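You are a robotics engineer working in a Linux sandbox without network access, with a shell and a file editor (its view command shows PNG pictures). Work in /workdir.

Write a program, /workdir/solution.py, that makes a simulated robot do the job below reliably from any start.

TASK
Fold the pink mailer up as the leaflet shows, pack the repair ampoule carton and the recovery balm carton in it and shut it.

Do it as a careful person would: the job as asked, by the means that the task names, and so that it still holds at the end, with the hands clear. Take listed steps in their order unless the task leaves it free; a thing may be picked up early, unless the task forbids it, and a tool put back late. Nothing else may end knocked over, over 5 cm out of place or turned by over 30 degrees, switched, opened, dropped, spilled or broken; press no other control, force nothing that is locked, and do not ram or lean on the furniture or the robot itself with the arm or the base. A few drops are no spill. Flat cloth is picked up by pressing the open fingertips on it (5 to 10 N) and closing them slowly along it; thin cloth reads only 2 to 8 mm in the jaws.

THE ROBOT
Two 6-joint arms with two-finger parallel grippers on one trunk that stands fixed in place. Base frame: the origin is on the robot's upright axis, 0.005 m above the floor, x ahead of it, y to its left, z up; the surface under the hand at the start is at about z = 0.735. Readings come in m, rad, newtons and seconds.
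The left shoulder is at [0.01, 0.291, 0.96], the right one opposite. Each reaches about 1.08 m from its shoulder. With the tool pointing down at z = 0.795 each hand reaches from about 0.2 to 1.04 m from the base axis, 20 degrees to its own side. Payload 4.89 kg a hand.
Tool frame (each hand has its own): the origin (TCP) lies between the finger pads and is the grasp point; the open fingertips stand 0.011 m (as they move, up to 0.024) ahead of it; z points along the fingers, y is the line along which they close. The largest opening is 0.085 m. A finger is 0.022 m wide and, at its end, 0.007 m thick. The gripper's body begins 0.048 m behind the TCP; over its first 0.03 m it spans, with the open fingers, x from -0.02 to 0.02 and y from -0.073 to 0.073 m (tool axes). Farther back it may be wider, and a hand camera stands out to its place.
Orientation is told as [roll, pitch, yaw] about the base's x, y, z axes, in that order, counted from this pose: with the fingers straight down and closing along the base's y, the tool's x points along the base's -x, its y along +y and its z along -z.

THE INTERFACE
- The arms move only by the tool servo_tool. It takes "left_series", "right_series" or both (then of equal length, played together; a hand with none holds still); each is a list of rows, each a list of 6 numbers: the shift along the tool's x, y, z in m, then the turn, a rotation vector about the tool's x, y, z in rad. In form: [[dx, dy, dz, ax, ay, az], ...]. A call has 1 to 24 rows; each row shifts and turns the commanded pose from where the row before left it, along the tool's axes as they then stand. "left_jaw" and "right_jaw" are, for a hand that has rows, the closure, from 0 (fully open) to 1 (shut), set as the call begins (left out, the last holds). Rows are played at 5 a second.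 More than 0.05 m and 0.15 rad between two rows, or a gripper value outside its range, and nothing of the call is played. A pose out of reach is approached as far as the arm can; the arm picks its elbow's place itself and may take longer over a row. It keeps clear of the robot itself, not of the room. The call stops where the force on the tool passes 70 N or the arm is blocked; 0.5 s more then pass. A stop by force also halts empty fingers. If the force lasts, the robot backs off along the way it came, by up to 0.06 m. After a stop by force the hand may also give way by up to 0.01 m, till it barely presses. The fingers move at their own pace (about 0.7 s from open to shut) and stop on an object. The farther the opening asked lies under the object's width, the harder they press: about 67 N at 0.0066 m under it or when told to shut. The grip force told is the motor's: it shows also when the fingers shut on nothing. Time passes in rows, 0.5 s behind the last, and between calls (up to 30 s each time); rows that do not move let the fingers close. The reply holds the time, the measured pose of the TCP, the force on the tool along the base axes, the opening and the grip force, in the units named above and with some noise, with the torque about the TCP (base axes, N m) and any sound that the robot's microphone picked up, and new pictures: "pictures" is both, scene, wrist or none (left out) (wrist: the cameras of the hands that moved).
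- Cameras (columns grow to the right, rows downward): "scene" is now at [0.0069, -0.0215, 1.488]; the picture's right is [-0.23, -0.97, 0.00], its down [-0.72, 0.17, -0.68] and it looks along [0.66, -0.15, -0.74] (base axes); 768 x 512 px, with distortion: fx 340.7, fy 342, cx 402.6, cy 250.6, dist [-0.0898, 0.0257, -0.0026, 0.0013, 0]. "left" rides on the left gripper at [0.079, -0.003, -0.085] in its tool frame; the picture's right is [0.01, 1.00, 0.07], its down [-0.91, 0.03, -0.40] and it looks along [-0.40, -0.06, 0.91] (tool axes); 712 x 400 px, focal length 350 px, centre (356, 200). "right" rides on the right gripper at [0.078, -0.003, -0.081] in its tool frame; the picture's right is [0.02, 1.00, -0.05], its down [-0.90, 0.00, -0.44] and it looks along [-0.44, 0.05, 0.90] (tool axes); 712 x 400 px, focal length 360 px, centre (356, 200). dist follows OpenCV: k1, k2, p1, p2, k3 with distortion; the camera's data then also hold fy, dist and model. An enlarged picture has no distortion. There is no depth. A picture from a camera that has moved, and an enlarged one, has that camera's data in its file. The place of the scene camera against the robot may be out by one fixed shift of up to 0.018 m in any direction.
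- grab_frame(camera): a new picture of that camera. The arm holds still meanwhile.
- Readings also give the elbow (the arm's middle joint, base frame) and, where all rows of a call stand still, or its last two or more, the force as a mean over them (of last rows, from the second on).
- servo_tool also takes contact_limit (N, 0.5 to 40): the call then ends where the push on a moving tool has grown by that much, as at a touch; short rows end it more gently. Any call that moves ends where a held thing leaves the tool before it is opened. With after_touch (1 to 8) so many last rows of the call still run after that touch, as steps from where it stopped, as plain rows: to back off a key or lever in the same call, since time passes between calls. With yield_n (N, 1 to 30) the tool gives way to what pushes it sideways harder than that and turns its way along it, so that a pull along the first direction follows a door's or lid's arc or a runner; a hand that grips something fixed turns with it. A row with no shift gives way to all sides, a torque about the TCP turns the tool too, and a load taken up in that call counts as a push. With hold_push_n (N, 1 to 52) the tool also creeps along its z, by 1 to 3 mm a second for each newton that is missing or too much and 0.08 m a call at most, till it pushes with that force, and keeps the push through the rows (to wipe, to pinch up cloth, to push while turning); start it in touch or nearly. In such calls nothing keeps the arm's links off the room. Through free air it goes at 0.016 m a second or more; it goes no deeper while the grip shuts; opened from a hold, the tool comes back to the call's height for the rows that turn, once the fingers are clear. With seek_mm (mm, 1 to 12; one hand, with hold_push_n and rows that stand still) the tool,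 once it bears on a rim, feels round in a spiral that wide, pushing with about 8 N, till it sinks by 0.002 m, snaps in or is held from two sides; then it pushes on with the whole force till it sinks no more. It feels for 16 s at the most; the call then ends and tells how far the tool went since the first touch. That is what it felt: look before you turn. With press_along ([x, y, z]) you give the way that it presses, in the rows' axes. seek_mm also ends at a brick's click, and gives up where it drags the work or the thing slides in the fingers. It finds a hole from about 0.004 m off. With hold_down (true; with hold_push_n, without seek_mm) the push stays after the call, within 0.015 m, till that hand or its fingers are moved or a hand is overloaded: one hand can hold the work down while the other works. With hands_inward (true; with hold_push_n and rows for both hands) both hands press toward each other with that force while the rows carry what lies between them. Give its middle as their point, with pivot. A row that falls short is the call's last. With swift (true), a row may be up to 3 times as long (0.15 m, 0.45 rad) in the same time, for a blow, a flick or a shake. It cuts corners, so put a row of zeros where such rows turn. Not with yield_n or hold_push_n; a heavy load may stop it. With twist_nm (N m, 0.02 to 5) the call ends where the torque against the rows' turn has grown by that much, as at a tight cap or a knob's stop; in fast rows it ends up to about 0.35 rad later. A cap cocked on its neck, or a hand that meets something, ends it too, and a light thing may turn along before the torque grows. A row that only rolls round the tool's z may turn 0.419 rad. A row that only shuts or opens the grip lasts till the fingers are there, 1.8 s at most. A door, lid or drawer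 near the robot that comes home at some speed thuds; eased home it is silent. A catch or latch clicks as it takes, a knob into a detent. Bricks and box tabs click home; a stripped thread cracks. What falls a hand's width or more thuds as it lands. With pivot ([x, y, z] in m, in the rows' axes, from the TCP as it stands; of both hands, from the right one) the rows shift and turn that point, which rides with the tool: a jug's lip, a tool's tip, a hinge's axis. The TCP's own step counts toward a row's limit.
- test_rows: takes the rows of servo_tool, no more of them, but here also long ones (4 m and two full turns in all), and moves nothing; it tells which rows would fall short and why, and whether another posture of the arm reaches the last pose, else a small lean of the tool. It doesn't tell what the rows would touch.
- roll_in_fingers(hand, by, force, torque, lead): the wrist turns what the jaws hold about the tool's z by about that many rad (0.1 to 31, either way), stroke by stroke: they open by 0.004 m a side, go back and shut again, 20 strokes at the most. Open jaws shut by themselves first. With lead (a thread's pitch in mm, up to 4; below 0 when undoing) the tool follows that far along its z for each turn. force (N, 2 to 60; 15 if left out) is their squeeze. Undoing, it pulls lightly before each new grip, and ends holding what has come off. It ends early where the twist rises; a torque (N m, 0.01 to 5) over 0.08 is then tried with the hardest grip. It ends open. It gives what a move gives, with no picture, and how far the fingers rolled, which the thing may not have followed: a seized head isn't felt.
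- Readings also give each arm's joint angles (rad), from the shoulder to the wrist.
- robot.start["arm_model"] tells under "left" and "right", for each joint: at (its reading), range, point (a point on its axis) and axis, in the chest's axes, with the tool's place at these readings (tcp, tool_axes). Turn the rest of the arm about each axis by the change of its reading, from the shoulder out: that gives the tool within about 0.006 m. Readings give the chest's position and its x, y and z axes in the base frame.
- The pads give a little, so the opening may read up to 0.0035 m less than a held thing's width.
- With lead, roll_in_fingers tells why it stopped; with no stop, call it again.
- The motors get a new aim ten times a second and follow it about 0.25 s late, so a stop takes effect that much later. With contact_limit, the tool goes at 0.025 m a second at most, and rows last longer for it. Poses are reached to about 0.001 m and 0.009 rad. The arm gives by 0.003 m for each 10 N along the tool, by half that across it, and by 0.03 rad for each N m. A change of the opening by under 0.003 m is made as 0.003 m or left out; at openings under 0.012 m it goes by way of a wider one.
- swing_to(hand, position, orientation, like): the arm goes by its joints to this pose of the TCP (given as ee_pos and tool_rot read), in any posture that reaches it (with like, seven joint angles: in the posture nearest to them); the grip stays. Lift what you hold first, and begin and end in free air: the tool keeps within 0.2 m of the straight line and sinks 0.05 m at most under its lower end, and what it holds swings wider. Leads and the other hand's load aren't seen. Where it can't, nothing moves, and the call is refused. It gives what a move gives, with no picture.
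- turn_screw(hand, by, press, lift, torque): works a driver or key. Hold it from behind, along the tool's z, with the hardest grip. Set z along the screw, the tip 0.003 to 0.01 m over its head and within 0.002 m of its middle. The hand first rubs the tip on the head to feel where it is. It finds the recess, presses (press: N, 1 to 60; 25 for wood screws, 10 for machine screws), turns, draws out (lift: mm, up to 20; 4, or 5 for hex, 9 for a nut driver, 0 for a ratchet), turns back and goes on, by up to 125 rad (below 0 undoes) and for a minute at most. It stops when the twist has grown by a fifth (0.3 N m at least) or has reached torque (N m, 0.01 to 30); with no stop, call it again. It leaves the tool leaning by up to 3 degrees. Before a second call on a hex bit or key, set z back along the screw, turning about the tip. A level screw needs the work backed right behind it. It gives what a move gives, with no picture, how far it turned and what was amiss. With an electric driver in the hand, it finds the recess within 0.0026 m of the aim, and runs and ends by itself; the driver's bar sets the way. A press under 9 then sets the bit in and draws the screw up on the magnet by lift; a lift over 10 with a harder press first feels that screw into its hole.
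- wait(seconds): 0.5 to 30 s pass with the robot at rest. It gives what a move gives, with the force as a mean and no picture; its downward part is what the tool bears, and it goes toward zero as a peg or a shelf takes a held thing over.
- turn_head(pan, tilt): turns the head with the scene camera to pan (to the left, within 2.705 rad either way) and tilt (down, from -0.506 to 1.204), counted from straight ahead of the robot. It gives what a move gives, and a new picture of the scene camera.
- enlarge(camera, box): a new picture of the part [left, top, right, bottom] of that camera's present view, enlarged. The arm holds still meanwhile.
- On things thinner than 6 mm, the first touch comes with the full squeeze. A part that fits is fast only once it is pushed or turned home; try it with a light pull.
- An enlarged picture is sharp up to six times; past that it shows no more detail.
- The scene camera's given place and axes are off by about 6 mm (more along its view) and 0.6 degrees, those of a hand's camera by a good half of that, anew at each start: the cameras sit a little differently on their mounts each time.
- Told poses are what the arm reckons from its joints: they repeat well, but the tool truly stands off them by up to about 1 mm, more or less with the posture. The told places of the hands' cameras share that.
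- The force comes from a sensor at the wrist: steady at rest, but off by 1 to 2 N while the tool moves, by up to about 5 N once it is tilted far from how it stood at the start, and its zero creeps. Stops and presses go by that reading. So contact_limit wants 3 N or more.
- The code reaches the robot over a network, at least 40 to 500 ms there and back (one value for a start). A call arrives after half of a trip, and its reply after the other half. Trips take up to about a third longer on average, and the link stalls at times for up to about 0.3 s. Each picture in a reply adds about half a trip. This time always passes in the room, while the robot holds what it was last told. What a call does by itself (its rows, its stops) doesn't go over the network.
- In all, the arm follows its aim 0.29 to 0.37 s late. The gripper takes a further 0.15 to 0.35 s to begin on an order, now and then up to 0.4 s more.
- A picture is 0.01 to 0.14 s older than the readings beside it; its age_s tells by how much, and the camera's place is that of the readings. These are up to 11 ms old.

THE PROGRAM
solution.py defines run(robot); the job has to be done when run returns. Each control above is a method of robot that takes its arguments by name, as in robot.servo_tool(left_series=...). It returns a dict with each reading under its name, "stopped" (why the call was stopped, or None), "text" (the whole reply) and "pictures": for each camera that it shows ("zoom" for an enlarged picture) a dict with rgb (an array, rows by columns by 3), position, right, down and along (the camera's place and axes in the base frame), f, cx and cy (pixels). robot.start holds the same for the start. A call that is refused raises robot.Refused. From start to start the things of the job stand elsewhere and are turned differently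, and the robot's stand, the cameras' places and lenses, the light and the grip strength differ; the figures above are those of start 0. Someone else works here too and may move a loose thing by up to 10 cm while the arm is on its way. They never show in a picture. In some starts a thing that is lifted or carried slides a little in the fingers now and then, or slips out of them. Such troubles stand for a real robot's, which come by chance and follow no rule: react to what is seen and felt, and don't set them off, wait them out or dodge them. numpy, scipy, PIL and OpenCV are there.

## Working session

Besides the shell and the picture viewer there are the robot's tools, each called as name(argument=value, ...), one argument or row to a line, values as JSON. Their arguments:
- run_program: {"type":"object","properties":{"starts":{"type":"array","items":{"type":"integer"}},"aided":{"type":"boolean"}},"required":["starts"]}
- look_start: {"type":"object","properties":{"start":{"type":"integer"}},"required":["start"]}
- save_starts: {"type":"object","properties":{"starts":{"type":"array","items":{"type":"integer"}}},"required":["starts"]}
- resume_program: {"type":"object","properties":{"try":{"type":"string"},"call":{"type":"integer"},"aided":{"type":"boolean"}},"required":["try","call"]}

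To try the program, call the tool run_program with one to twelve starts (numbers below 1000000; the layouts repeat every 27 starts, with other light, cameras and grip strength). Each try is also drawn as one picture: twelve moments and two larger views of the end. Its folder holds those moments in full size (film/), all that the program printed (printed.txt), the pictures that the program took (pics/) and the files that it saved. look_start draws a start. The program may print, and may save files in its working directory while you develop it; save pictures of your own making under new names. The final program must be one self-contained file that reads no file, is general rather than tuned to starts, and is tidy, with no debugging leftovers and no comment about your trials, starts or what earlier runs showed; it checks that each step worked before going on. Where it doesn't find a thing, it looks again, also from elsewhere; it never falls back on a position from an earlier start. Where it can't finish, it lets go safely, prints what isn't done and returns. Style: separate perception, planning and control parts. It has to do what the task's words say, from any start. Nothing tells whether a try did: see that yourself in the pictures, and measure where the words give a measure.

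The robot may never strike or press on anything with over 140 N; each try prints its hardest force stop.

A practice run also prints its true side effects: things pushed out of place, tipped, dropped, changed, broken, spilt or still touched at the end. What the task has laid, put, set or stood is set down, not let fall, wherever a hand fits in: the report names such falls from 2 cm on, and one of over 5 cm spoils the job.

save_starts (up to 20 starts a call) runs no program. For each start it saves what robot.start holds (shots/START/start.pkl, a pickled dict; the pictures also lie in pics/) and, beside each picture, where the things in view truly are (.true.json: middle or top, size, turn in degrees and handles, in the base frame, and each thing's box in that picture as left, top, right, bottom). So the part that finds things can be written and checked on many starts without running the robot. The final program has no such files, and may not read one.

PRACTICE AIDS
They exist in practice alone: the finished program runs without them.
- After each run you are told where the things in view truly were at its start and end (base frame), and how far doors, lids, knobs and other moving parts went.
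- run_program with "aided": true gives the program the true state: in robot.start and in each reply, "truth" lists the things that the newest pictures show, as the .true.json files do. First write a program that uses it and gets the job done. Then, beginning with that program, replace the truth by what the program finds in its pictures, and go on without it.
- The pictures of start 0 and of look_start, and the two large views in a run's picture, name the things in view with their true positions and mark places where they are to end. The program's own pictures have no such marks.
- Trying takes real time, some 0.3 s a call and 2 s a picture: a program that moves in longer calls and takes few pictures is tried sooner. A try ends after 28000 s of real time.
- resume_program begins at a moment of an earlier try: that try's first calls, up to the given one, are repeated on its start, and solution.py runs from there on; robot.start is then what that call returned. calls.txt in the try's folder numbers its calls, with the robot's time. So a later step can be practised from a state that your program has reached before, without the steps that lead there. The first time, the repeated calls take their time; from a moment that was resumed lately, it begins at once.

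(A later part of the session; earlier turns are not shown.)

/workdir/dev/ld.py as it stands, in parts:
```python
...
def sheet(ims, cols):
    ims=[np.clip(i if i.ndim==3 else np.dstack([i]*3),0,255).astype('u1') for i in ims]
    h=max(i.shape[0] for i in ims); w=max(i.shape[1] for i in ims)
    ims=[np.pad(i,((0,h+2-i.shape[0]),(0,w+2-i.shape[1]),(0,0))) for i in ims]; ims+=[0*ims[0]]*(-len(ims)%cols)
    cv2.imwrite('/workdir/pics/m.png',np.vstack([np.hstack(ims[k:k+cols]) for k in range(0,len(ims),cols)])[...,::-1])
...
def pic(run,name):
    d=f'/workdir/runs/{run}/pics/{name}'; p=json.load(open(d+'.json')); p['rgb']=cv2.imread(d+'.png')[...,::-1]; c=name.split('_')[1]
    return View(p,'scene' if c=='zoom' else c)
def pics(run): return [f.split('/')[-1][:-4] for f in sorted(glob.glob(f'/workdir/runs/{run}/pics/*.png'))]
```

View /workdir/pics/m.png

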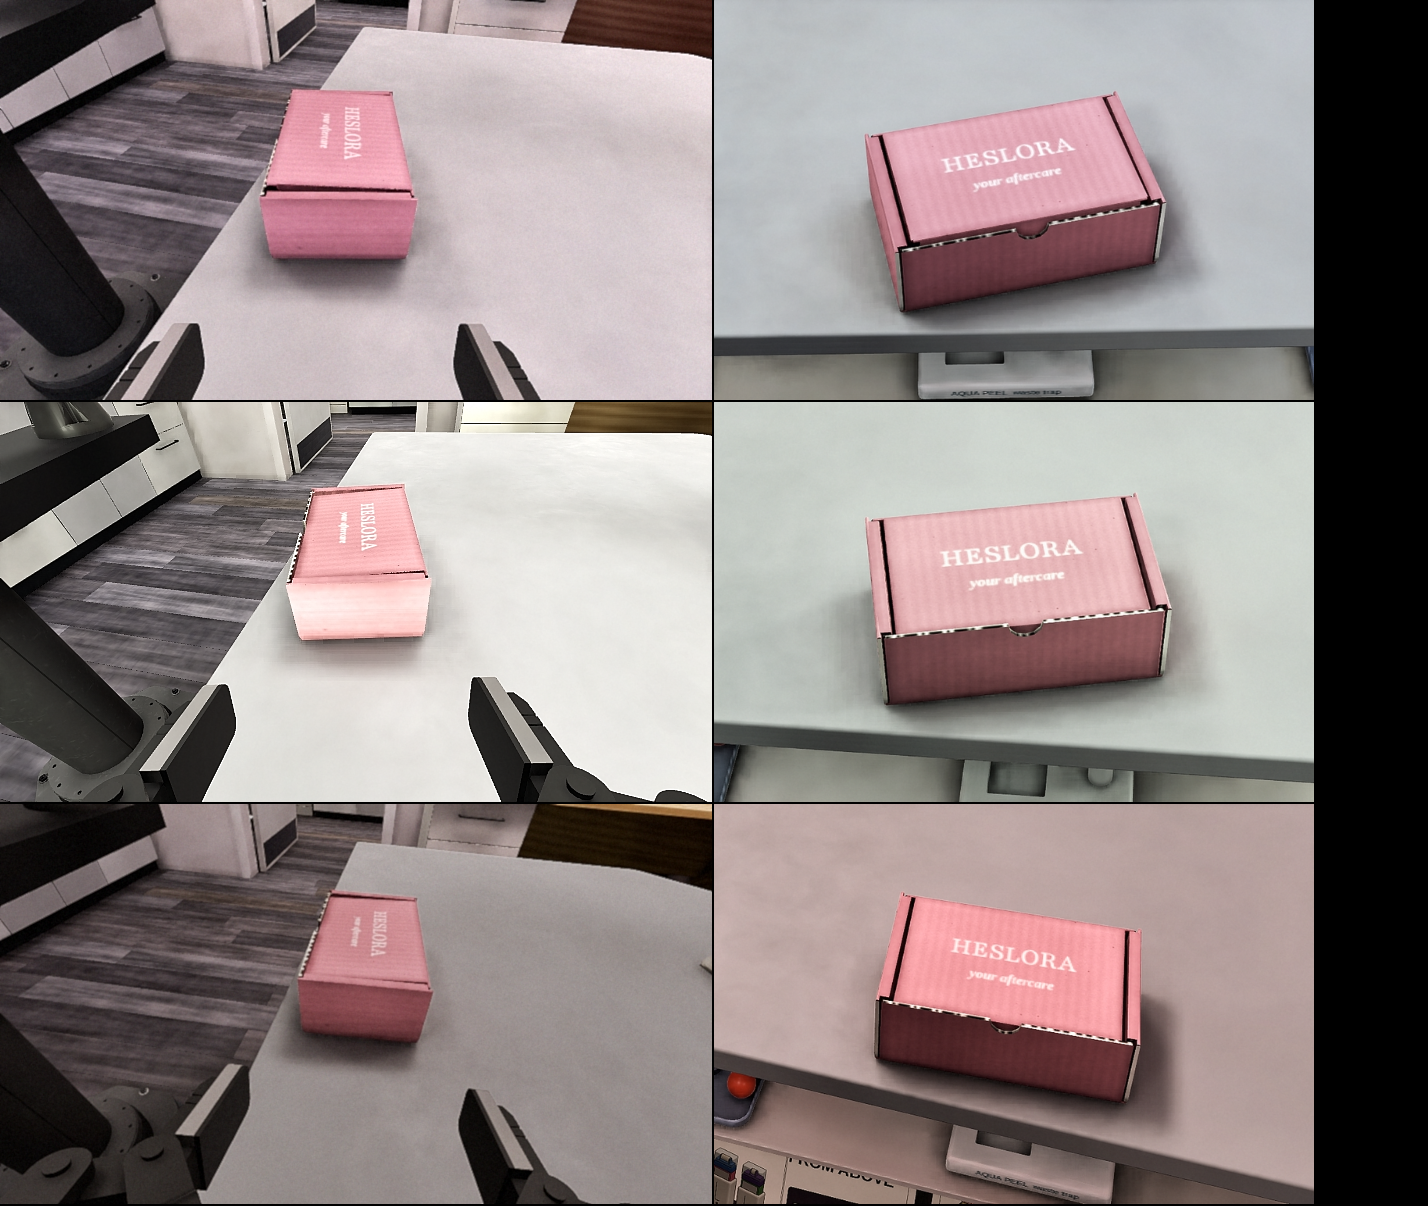

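View /workdir/runs/092_start87/film.png

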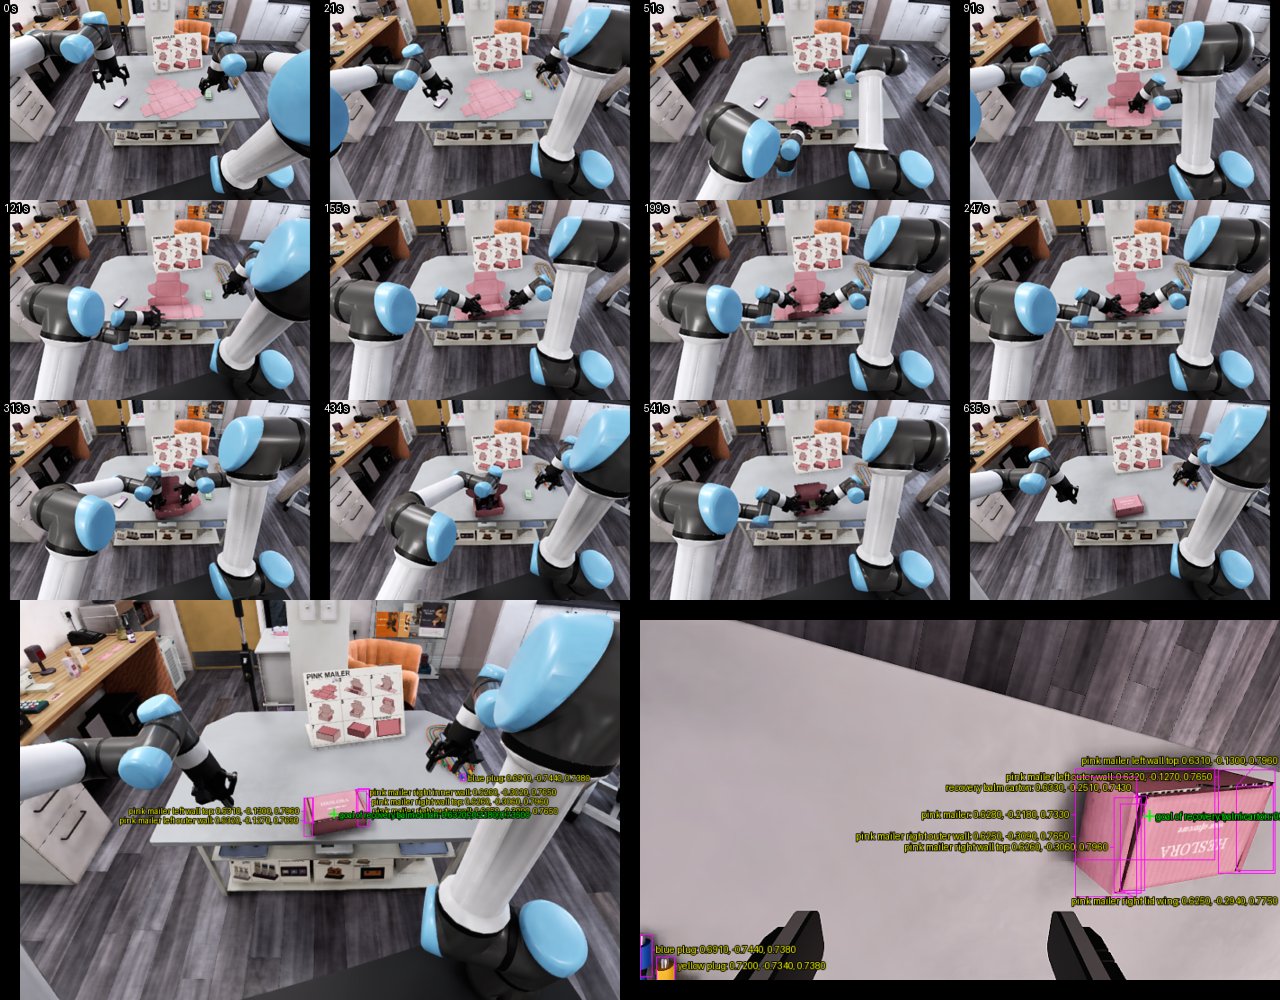

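```bash
cd /workdir/dev; wc -l src/*.py; tail -45 ../runs/092_start87/calls.txt | cut -c1-220; python -c "
from ld import *
r='092_start87'; p=pics(r); print(p)
"
```

```text
   74 src/a_geometry.py
   79 src/b_model.py
  391 src/b_perception.py
  353 src/c_planning.py
  124 src/d_control.py
  573 src/e_job.py
 1594 total
250 535.8 s servo_tool
251 539.2 s servo_tool
252 540.5 s servo_tool
253 541.9 s servo_tool
254 543.3 s servo_tool
255 546.6 s servo_tool
256 550.8 s servo_tool
257 554.4 s servo_tool
258 555.8 s servo_tool
259 558.4 s servo_tool
260 560.4 s servo_tool
261 562.4 s servo_tool
262 564.5 s servo_tool
263 565.9 s servo_tool
264 568.5 s servo_tool
265 570.1 s servo_tool
266 572.1 s servo_tool
267 573.6 s servo_tool
268 577.1 s servo_tool
269 577.3 s enlarge
270 578.8 s servo_tool
271 580.2 s servo_tool
272 581.6 s servo_tool
273 584.9 s servo_tool
274 585.1 s enlarge
275 588.7 s servo_tool
276 588.9 s grab_frame
277 592.7 s servo_tool
278 597.0 s servo_tool
279 598.6 s servo_tool
280 602.2 s servo_tool
281 603.8 s servo_tool
282 607.8 s servo_tool
283 610.2 s servo_tool
284 613.4 s servo_tool
285 613.5 s grab_frame
286 614.8 s servo_tool
287 617.7 s servo_tool
288 621.5 s servo_tool
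289 623.2 s servo_tool
290 627.1 s servo_tool
291 627.3 s enlarge
292 631.1 s servo_tool
293 631.2 s grab_frame
294 635.0 s servo_tool
['000_left', '000_right', '000_scene', '001_scene', '009_left', '010_right', '012_left', '013_right', '016_zoom', '017_left', '018_right', '028_zoom', '053_zoom', '069_zoom', '078_zoom', '092_zoom', '113_zoom', '123_zoom', '140_zoom', '147_zoom', '176_zoom', '208_zoom', '210_left', '211_right', '214_left', '216_left', '217_right', '221_right', '223_left', '224_right', '227_left', '229_left', '241_zoom', '242_zoom', '244_left', '245_right', '248_right', '250_right', '262_zoom', '263_zoom', '273_zoom', '291_zoom', '313_zoom', '318_zoom', '320_right', '330_right', '336_zoom', '338_right']
```

```bash
cd /workdir/dev && grep -n "^def \|^class \|^    def " src/*.py
```

```text
src/a_geometry.py:25:class Failure(Exception):
src/a_geometry.py:29:def both(value):
src/a_geometry.py:33:def sin(degrees):
src/a_geometry.py:37:def cos(degrees):
src/a_geometry.py:41:def heading(vector):
src/a_geometry.py:45:def wrap(degrees, period=360):
src/a_geometry.py:49:def shift(x=0.0, y=0.0, z=0.0):
src/a_geometry.py:55:def turn(axis, degrees, about=(0, 0, 0)):
src/a_geometry.py:62:def apply(pose, points):
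src/a_geometry.py:66:def inverse(pose):
src/a_geometry.py:70:def sweep(start, end, step=7.0):
src/b_model.py:20:def cut_panels():
src/b_model.py:22:    def panel(parent, crease, axis, outline, mirror=(1, 1)):
src/b_model.py:27:    def whole(half):
src/b_model.py:30:    def strip(start, end, half):
src/b_model.py:61:def faces(folds, eye=None):
src/b_model.py:71:def corners_at(frame, folds, eye=None):
src/b_model.py:75:def with_lid_at(folds, lid):
src/b_perception.py:5:class View:
src/b_perception.py:8:    def __init__(self, picture, camera):
src/b_perception.py:19:    def mount(self, error):
src/b_perception.py:24:    def project(self, points):
src/b_perception.py:34:    def sample(self, points):
src/b_perception.py:38:    def burnt_out(self):
src/b_perception.py:43:def grid(frame, half_u, half_v, step):
src/b_perception.py:49:def table_white(view, frame):
src/b_perception.py:59:def pinkness(view, frame):
src/b_perception.py:65:def fill(polygons, shape):
src/b_perception.py:72:def pick(image, pixels):
src/b_perception.py:76:def eye_in(view, frame):
src/b_perception.py:80:class Overlay:
src/b_perception.py:85:    def __init__(self, view, frame, half=560):
src/b_perception.py:96:    def shape(self, frame, folds):
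src/b_perception.py:103:    def best_frame(self, frame, folds, yaws):
src/b_perception.py:114:    def match(self, frame, folds):
src/b_perception.py:119:    def best_fold(self, frame, folds, name):
src/b_perception.py:126:    def best_lid(self, frame, folds):
src/b_perception.py:130:    def agreement(self, frame, folds):
src/b_perception.py:136:def edge_weights(spacing=5.0):
src/b_perception.py:155:def edge_marks(view, pink, frame, folds, reach):
src/b_perception.py:185:def fit_outline(views, frame, folds, loose=(), rough_mounts=None):
src/b_perception.py:191:    def unpack(guess):
src/b_perception.py:199:    def gaps(guess):
src/b_perception.py:204:    def residuals(guess):
src/b_perception.py:217:def find_blank(view):
src/b_perception.py:225:def line_up_cameras(views, frame):
src/b_perception.py:235:def find_mailer(view, frame, folds, creases):
src/b_perception.py:255:def find_table_edge(views, frame):
src/b_perception.py:269:def purple(red, green, blue):
src/b_perception.py:273:def light_green(red, green, blue):
src/b_perception.py:284:def tint_at(view, frame, points, colour):
src/b_perception.py:288:def find_carton(view, frame, colour, half=WHOLE_TABLE):
src/b_perception.py:317:def measure_across(view, carton, colour):
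src/b_perception.py:328:def is_whole(carton):
src/b_perception.py:332:def coincide(carton, other):
src/b_perception.py:337:def has_stayed(carton, before, now, reach=25):
src/b_perception.py:339:    def pattern(view, margin):
src/b_perception.py:349:def shows_inside(view, frame, colour):
src/b_perception.py:355:def sticks_out(view, frame):
src/b_perception.py:361:class Eyes:
src/b_perception.py:364:    def __init__(self, robot):
src/b_perception.py:369:    def grab(self, camera):
src/b_perception.py:378:    def turn_head(self, pan, tilt):
src/b_perception.py:381:    def zoom(self, points):
src/c_planning.py:11:def finger_reach(opening):
src/c_planning.py:16:def tool(out=0.0, front=0.0, spin=90.0):
src/c_planning.py:24:def put(point, attitude, tip):
src/c_planning.py:29:def touch(point, normal, attitude):
src/c_planning.py:38:def for_hand(side, pose):
src/c_planning.py:42:def arc(pose_at, *angles, step=7.0):
src/c_planning.py:51:def stretch(side, pose):
src/c_planning.py:60:def within_reach(side, pose, pivot=TIP):
src/c_planning.py:85:def on_blank(height):
src/c_planning.py:89:def pushing_end(side, way):
src/c_planning.py:94:def by_notch(end, height):
src/c_planning.py:98:def into_notch(side, end):
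src/c_planning.py:102:def notch_too_far(side, frame):
src/c_planning.py:107:def drawn_in(side):
src/c_planning.py:112:def work_place(edge, obstacles):
src/c_planning.py:114:    def cost(choice):
src/c_planning.py:131:def on_overhang(height):
src/c_planning.py:135:def on_floor(height):
src/c_planning.py:139:def under_tuck(angle):
src/c_planning.py:152:def on_floor_from_side(height):
src/c_planning.py:156:def under_front_wall(angle):
src/c_planning.py:161:def on_front_wall(angle):
src/c_planning.py:171:def behind_ear(end, wall, angle, radius=38.0):
src/c_planning.py:180:def on_ears(back_ear, back_wall, radius=61.0):
src/c_planning.py:193:def scoop(u, height, blade=LOWER_PAD):
src/c_planning.py:198:def under_side_flap(angle, radius=112.0, blade=LOWER_PAD):
src/c_planning.py:208:def over_wall_top(angle, radius=47.0):
src/c_planning.py:215:def round_rolled_wall(angle):
src/c_planning.py:221:def astride_side_wall(gap, height, lean):
src/c_planning.py:226:def rocking(gap):
src/c_planning.py:231:def on_wall_top(height):
src/c_planning.py:242:def carton_view(side, carton, slant):
src/c_planning.py:248:def carton_grip(side, carton, lengthwise):
src/c_planning.py:254:def against_back_wall(side, carton, push, height):
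src/c_planning.py:260:def along_front_wall(side, carton, gap, height):
src/c_planning.py:271:def ways_in(side, carton, lengthwise):
src/c_planning.py:285:def way_to_box(hand, start, end, lengthwise):
src/c_planning.py:299:def on_lid_side(back=0.0):
src/c_planning.py:303:def behind_wing(angle):
src/c_planning.py:308:def astride_lid(gap):
src/c_planning.py:312:def along_lid(lean):
src/c_planning.py:316:def off_lid(lean):
src/c_planning.py:320:def lid_point(lid, radius):
src/c_planning.py:324:def on_tuck(tuck):
src/c_planning.py:328:def behind_box(gap):
src/c_planning.py:332:def astride_tuck(lid, front=0.0, tuck=TUCK_FOLD):
src/c_planning.py:338:def over_tuck(lid, tuck):
src/c_planning.py:344:def beside_box(gap, tilt=0.0):
src/c_planning.py:349:def clear_of_edge(frame, edge, margin=18.0):
src/d_control.py:9:class Arms:
src/d_control.py:12:    def __init__(self, robot):
src/d_control.py:18:    def pose(self, side):
src/d_control.py:24:    def force(self, side):
src/d_control.py:27:    def opening(self, side):
src/d_control.py:30:    def squeeze(self, side):
src/d_control.py:33:    def move(self, paths, jaws=None, step=45.0, rest=0, carrying=False, **options):
src/d_control.py:66:    def _interpolate(self, paths, step, rest):
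src/d_control.py:84:    def _rows(track):
src/d_control.py:89:    def shed_drift(self, sides):
src/d_control.py:94:    def set_jaws(self, jaws, rest=0):
src/d_control.py:97:    def grip_gently(self, side, width):
src/d_control.py:105:    def lift(self, sides, height, **options):
src/d_control.py:108:    def press_down(self, sides, force):
src/e_job.py:1:class Job:
src/e_job.py:4:    def __init__(self, robot):
src/e_job.py:19:    def steps(self):
src/e_job.py:39:    def go(self, paths, jaws=None, **options):
src/e_job.py:43:    def park(self, *sides):
src/e_job.py:52:    def look(self, *creases):
src/e_job.py:63:    def look_after_trouble(self):
src/e_job.py:67:    def expect(self, crease, least):
src/e_job.py:71:    def pinch(self, side, name):
src/e_job.py:76:    def hold(self, side):
src/e_job.py:94:    def let_go(self):
src/e_job.py:101:    def carry(self, frame):
src/e_job.py:106:    def withdraw(self):
src/e_job.py:121:    def survey(self):
src/e_job.py:159:    def spot_carton(self, name, views):
src/e_job.py:165:    def seek_carton(self, name):
src/e_job.py:173:    def hand_views(self):
src/e_job.py:178:    def push_blank(self, way, notches):
src/e_job.py:198:    def slide_to_edge(self):
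src/e_job.py:211:    def raise_back_wall(self):
src/e_job.py:234:    def nearer_hand(self):
src/e_job.py:237:    def raise_front_wall(self):
src/e_job.py:263:    def fold_ears(self, side):
src/e_job.py:275:    def raise_outer_wall(self, side):
src/e_job.py:301:    def roll_inner_wall(self, side):
src/e_job.py:316:    def seat_tabs(self, side):
src/e_job.py:337:    def lock_inner_wall(self, side):
src/e_job.py:374:    def is_packed(self, name):
src/e_job.py:378:    def look_closely(self, side, name, carton):
src/e_job.py:389:    def sightings(self, name):
src/e_job.py:401:    def size_up_cartons(self):
src/e_job.py:405:    def pick_up(self, name):
src/e_job.py:417:    def lay_in(self, name):
src/e_job.py:442:    def settle_cartons(self):
src/e_job.py:449:    def pack(self, name):
src/e_job.py:459:    def fold_tuck(self):
src/e_job.py:474:    def fold_wing(self, side):
src/e_job.py:491:    def lead_tuck_in(self, side, lid):
src/e_job.py:507:    def release_lid(self, side):
src/e_job.py:512:    def press_lid(self, force):
src/e_job.py:532:    def look_at_lid(self):
src/e_job.py:541:    def shut_lid(self):
src/e_job.py:556:def run(robot):
```

```bash
cd /workdir/dev && sed -n 1,120p src/e_job.py; echo ......; sed -n 372,575p src/e_job.py
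```

```text
class Job:
    """The leaflet's steps. Each checks its result and raises Failure if it has to be done again."""

    def __init__(self, robot):
        self.arms = Arms(robot)
        self.eyes = Eyes(robot)
        self.frame = None       # of the mailer
        self.edge = None        # of the table
        self.place = None       # where the blank is to be folded
        self.swivel = 0         # by which the mailer is to be turned once it is held
        self.folds = {}         # the creases' angles, as last seen or as expected
        self.holder = None      # the hand that has the front wall
        self.locked = set()     # the sides whose tabs are in the floor
        self.way_back = {}      # for a hand with a carton, the path that puts it back
        self.lengthwise = None  # whether the cartons are to lie along the box rather than across it
        self.berths = {}        # the side of the box in which each packed carton lies
        self.tuck = TUCK_FOLD   # how far the tuck flap is folded on its way in

    def steps(self):
        yield "find the mailer", self.survey
        yield "raise the back wall", self.raise_back_wall
        yield "raise the front wall", self.raise_front_wall
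        for side in (RIGHT, LEFT):
            yield f"fold in the {HAND[side]} ears", partial(self.fold_ears, side)
        for side in SIDES:
            yield f"raise the {HAND[side]} outer wall", partial(self.raise_outer_wall, side)
        for side in SIDES:
            yield f"lock the {HAND[side]} inner wall", partial(self.lock_inner_wall, side)
        yield "size up the cartons", self.size_up_cartons
        for name in CARTONS:
            yield f"pack the {name}", partial(self.pack, name)
        yield "fold the tuck flap", self.fold_tuck
        for side in SIDES:
            yield f"fold the lid's {HAND[side]} wing", partial(self.fold_wing, side)
        yield "shut the lid", self.shut_lid

    # --- Moves and looks that all steps share

    def go(self, paths, jaws=None, **options):
        placed = {side: self.frame @ for_hand(side, np.array(path)) for side, path in paths.items()}
        return self.arms.move(placed, jaws, **options)

    def park(self, *sides):
        paths = {}
        for side in sides or SIDES:
            raised = for_hand(side, inverse(self.frame) @ self.arms.aim[side])
            raised[2, 3] = max(raised[2, 3], 140)
            paths[side] = [raised, PARKED]
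        self.go(paths)
        self.arms.shed_drift(paths)

    def look(self, *creases):
        """Find the mailer again, and how far these creases are folded."""
        for margin in (50, 200):
            corners = corners_at(self.frame, self.folds)
            view = self.eyes.zoom(np.vstack([corners + margin * way for way in (U, -U, V, -V)]))
            fit = find_mailer(view, self.frame, self.folds, creases)
            if fit:
                self.frame, self.folds = fit.frame, fit.folds
                return
        raise Failure("the mailer is not to be seen as expected")

    def look_after_trouble(self):
        """Walls that are not locked yet may have sprung back."""
        self.look(*(wall for wall in ("front", "back") if wall in self.folds and not self.locked))

    def expect(self, crease, least):
        if self.folds.get(crease, 0) < least:
            raise Failure(f"the {crease} crease stands at {self.folds.get(crease, 0):.0f} degrees")

    def pinch(self, side, name):
        self.arms.set_jaws({side: SHUT})
        if not 1.5 < self.arms.opening(side) < 6:
            raise Failure(f"the fingers missed the {name}")

    def hold(self, side):
        """Have this hand hold the front wall upright, taking it over from the other if need be."""
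        if self.holder == side and self.arms.opening(side) > 1.5:
            return
        if self.holder and self.arms.opening(self.holder) < 1.5:
            raise Failure("the front wall slipped from the fingers")
        angle = 90 if self.holder or self.locked else min(self.folds.get("front", 0), FRONT_WALL_REST)
        near = on_front_wall(angle) @ BACKED_OFF
        self.go({side: [shift(z=np.interp(angle, (0, 90), (90, 40))) @ near, near]}, {side: WALL_GAP})
        if not self.go({side: on_front_wall(angle)}, step=5, contact_limit=12):
            raise Failure("the fingers did not get round the front wall")
        self.pinch(side, "front wall")
        self.let_go()
        self.holder = side
        if angle < 89 and not self.go({side: arc(on_front_wall, angle, 90, step=3)}, contact_limit=35):
            raise Failure("the front wall does not come upright")
        self.folds["front"] = 90

    def let_go(self):
        side, self.holder = self.holder, None
        if side:
            self.arms.set_jaws({side: WALL_GAP})
            self.arms.move({side: self.arms.aim[side] @ BACKED_OFF}, step=25)
            self.park(side)

    def carry(self, frame):
        """Slide the held mailer to another place."""
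        self.arms.move({self.holder: frame @ inverse(self.frame) @ self.arms.aim[self.holder]}, step=10)
        self.frame = frame

    def withdraw(self):
        """Put back what is carried, let go of the mailer and take the hands away."""
        if self.holder and not self.locked:
            self.folds["front"] = FRONT_WALL_REST
        way_back, self.way_back, self.holder = self.way_back, {}, None
        for side, path in way_back.items():
            if self.arms.squeeze(side) > 5:
                self.arms.move({side: path[:-1]}, step=25)
                self.arms.move({side: path[-1]}, step=5, contact_limit=4)
        self.arms.set_jaws({side: min(OPEN, self.arms.opening(side) + 16) for side in SIDES})
        if self.frame is not None:
            self.park()

    # --- Finding things

......
    # --- Cartons

    def is_packed(self, name):
        view = self.eyes.zoom(corners_at(self.frame, self.folds))
        return shows_inside(view, self.frame, CARTONS[name])

    def look_closely(self, side, name, carton):
        """A near view that shows the carton whole, and the carton as seen in it."""
        for slant in SLANTS:
            self.arms.move({side: carton.frame @ carton_view(side, carton, slant)}, {side: OPEN})
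            view = self.eyes.grab(HAND[side])
            seen = find_carton(view, carton.frame, CARTONS[name], NEARBY)
            if seen and is_whole(seen):
                return view, seen
            carton = seen or carton
        raise Failure(f"the {name} is not to be seen where it was")

    def sightings(self, name):
        """Yields the hand, its view and the carton, whenever that lies where the hand went to look."""
        carton = self.seek_carton(name)
        side = RIGHT if apply(inverse(self.frame), carton.frame[:3, 3])[0] > 0 else LEFT
        self.park(-side)
        for _ in range(6):
            before = carton
            view, carton = self.look_closely(side, name, before)
            if coincide(carton, before):
                yield side, view, measure_across(view, carton, CARTONS[name])
        raise Failure(f"the {name} does not stay under the hand")

    def size_up_cartons(self):
        sights = [next(self.sightings(name)) for name in CARTONS]
        self.lengthwise = any(carton.length > LONGEST_CROSSWISE for _, _, carton in sights)

    def pick_up(self, name):
        for count, (side, view, carton) in enumerate(self.sightings(name)):
            grip = carton_grip(side, carton, self.lengthwise)
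            self.arms.move({side: shift(z=24) @ carton.frame @ grip}, {side: carton.width + 24}, step=30)
            if count > 1 or has_stayed(carton, view, self.eyes.grab(HAND[side])):
                break
        if not self.arms.move({side: carton.frame @ grip}, step=5, contact_limit=6):
            raise Failure(f"the fingers did not get round the {name}")
        if not self.arms.grip_gently(side, carton.width):
            raise Failure(f"the fingers closed beside the {name}")
        return side, carton, grip

    def lay_in(self, name):
        hand, carton, grip = self.pick_up(name)
        taken = [side for other, side in self.berths.items() if other != name]
        side = self.berths[name] = -taken[0] if taken and not self.lengthwise else hand

        def holding(places):
            return self.frame @ np.array(places) @ grip

        ways = ways_in(side, carton, self.lengthwise)
        route = holding(way_to_box(hand, inverse(self.frame) @ carton.frame, ways[0][0], self.lengthwise))
        self.way_back = {hand: route[::-1]}
        self.arms.move({hand: route}, step=30, carrying=True)
        for way in ways:
            self.arms.move({hand: holding(way[:2])}, step=5, carrying=True)
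            self.arms.move({hand: holding(way[2:])}, step=5, carrying=True, contact_limit=4)
            if self.arms.pose(hand)[2, 3] < holding(way[-1])[2, 3] + 17:
                break
        else:
            raise Failure(f"the {name} did not go down to the box's floor")
        self.way_back = {}
        self.arms.set_jaws({hand: self.arms.opening(hand) + 6})
        self.arms.move({hand: holding([shift(z=24) @ way[-1], shift(0, -3, 79) @ way[-1]])}, step=20)
        self.park()
        self.look()

    def settle_cartons(self):
        """Tip the box back between two fingers, so that the cartons slide to its back wall."""
        self.go(both([shift(z=80) @ beside_box(25), beside_box(12)]), both(SHUT))
        self.go(both([beside_box(-3.5), *arc(partial(beside_box, -3.5), 0, 40, 0), beside_box(8)]), step=4)
        self.park()
        self.look()

    def pack(self, name):
        if not (name in self.berths and self.is_packed(name)):
            self.lay_in(name)
        if self.lengthwise:
            self.settle_cartons()
        if not self.is_packed(name):
            raise Failure(f"the {name} is not to be seen in the box")

    # --- Lid

    def fold_tuck(self):
        """One hand keeps the lid upright while the other folds its tuck flap."""
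        side = self.nearer_hand()
        self.go({side: on_lid_side(85), -side: [shift(150, -20) @ on_tuck(-25), shift(110) @ on_tuck(-25)]},
                {side: WALL_GAP, -side: SHUT})
        self.go({side: on_lid_side()}, step=15)
        self.pinch(side, "lid")
        self.go({-side: [on_tuck(-25), *arc(on_tuck, -25, 105, 106, 35, step=12), shift(200, 0, 10) @ on_tuck(35)]})
        self.arms.set_jaws({side: WALL_GAP})
        self.go({side: on_lid_side(85)})
        self.folds["tuck"] = TUCK_REST
        self.park()
        self.look("tuck")
        self.expect("tuck", 30)

    def fold_wing(self, side):
        """Fold the wing flat onto the lid twice, so that it springs back no farther than square."""
        name, start = HAND[side] + " wing", behind_wing(-25)
        self.hold(-side)
        self.go({side: [shift(90, -40, 30) @ start, shift(70) @ start, start]}, {side: WING_GAP})
        for angle in (-25, 60):
            self.go({side: arc(behind_wing, angle, 140, step=12)})
            self.go({side: astride_lid(30)}, {side: 30}, step=8)
            self.go({side: astride_lid(WING_PINCH)}, {side: WING_PINCH}, step=5, rest=3)
            self.arms.set_jaws({side: WING_GAP})
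            self.go({side: arc(behind_wing, 135, 60, step=13)})
        self.go({side: shift(90, 0, 30) @ behind_wing(60)})
        self.folds[name] = 95
        self.park(side)
        self.look(name)
        self.expect(name, 65)

    def lead_tuck_in(self, side, lid):
        """Take the lid and its tuck flap between the fingers and turn them down as one."""
        def turned(start, end):
            return [astride_tuck(angle, angle, self.tuck) for angle in (start, *sweep(start, end, 3))]

        self.go({side: arc(partial(over_tuck, lid), 20, self.tuck - 4)})
        self.go({side: turned(lid, lid)}, {side: TUCK_PINCH})
        self.go({side: turned(lid, 45)})
        reached = 66 if self.go({side: turned(45, TUCK_LED)}, contact_limit=8) else 52
        self.go({side: arc(partial(astride_tuck, reached), reached - 6, 0, step=5)})
        if sticks_out(self.eyes.grab(HAND[side]), self.frame) or reached < TUCKED:
            self.tuck += 4
            self.go({side: arc(astride_tuck, reached, 30, step=3)})
            self.release_lid(side)
            raise Failure("the tuck flap did not pass the front wall")

    def release_lid(self, side):
        self.arms.lift([side], 30, step=2)
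        self.go({side: shift(z=140) @ astride_tuck(90), -side: [behind_box(15), shift(70) @ behind_box(15)]})
        self.park()

    def press_lid(self, force):
        """Whether the lid goes all the way down under that force, with the other hand backing the box."""
        side, lid = self.nearer_hand(), self.folds["lid"]
        above = shift(z=25) @ over_tuck(lid, 20) if lid < TUCKED else astride_tuck(50)
        self.folds = with_lid_at(self.folds, 90)
        self.go({side: [shift(150, 0, 30) @ above, shift(z=20) @ above, above],
                 -side: [shift(130, 0, 60) @ behind_box(15), shift(70) @ behind_box(15), behind_box(12)]},
                {side: TUCK_GAP, -side: SHUT})
        self.go({-side: behind_box(-1.5)}, step=4)
        if lid < TUCKED:
            self.lead_tuck_in(side, lid)
        self.go({side: astride_tuck(66)}, {side: TUCK_PINCH}, step=7, rest=1)
        missed = self.go({side: arc(astride_tuck, 66, 111, step=3)}, contact_limit=force)
        short = self.arms.pose(side)[2, 3] - (self.frame @ astride_tuck(90))[2, 3]
        self.release_lid(side)
        if missed:
            raise Failure("the fingers missed the lid")
        self.look()
        return short < 4

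    def look_at_lid(self):
        side = self.nearer_hand()
        self.go({side: LID_VIEW}, {side: OPEN})
        overlay = Overlay(self.eyes.grab(HAND[side]), self.frame)
        self.folds = overlay.best_lid(self.frame, self.folds)
        self.park(side)
        if overlay.agreement(self.frame, self.folds) < 0.8:
            raise Failure("the box is not to be seen from the side")

    def shut_lid(self):
        if self.holder:
            self.carry(clear_of_edge(self.frame, self.edge))
            self.let_go()
            self.look()
        self.look_at_lid()
        if not self.press_lid(10):
            self.settle_cartons()
            self.look_at_lid()
            if not self.press_lid(30):
                raise Failure("the lid does not go all the way down")
        self.look_at_lid()
        self.expect("lid", 86)


def run(robot):
    job = Job(robot)
    steps = list(job.steps())
    for index, (name, step) in enumerate(steps):
        for attempt in range(5):
            try:
                if attempt and index:
                    job.look_after_trouble()
                step()
                break
            except (Failure, robot.Refused) as trouble:
                print(f"Trouble trying to {name}: {trouble}")
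                with suppress(Failure, robot.Refused):
                    job.withdraw()
        else:
            print("Not done: " + "; ".join(name for name, _ in steps[index:]))
            return
    print("The mailer is folded, packed and shut.")
```

```bash
cd /workdir/dev && python -c "
from ld import *
r='092_start87'
ims=[cv2.resize(pic(r,n).rgb.astype('u1'),(640,400)) for n in ['241_zoom', '250_right', '262_zoom', '263_zoom', '273_zoom', '291_zoom', '313_zoom', '318_zoom', '320_right', '330_right', '336_zoom', '338_right']]
sheet(ims,3)
"
```

```text
(no output)
```

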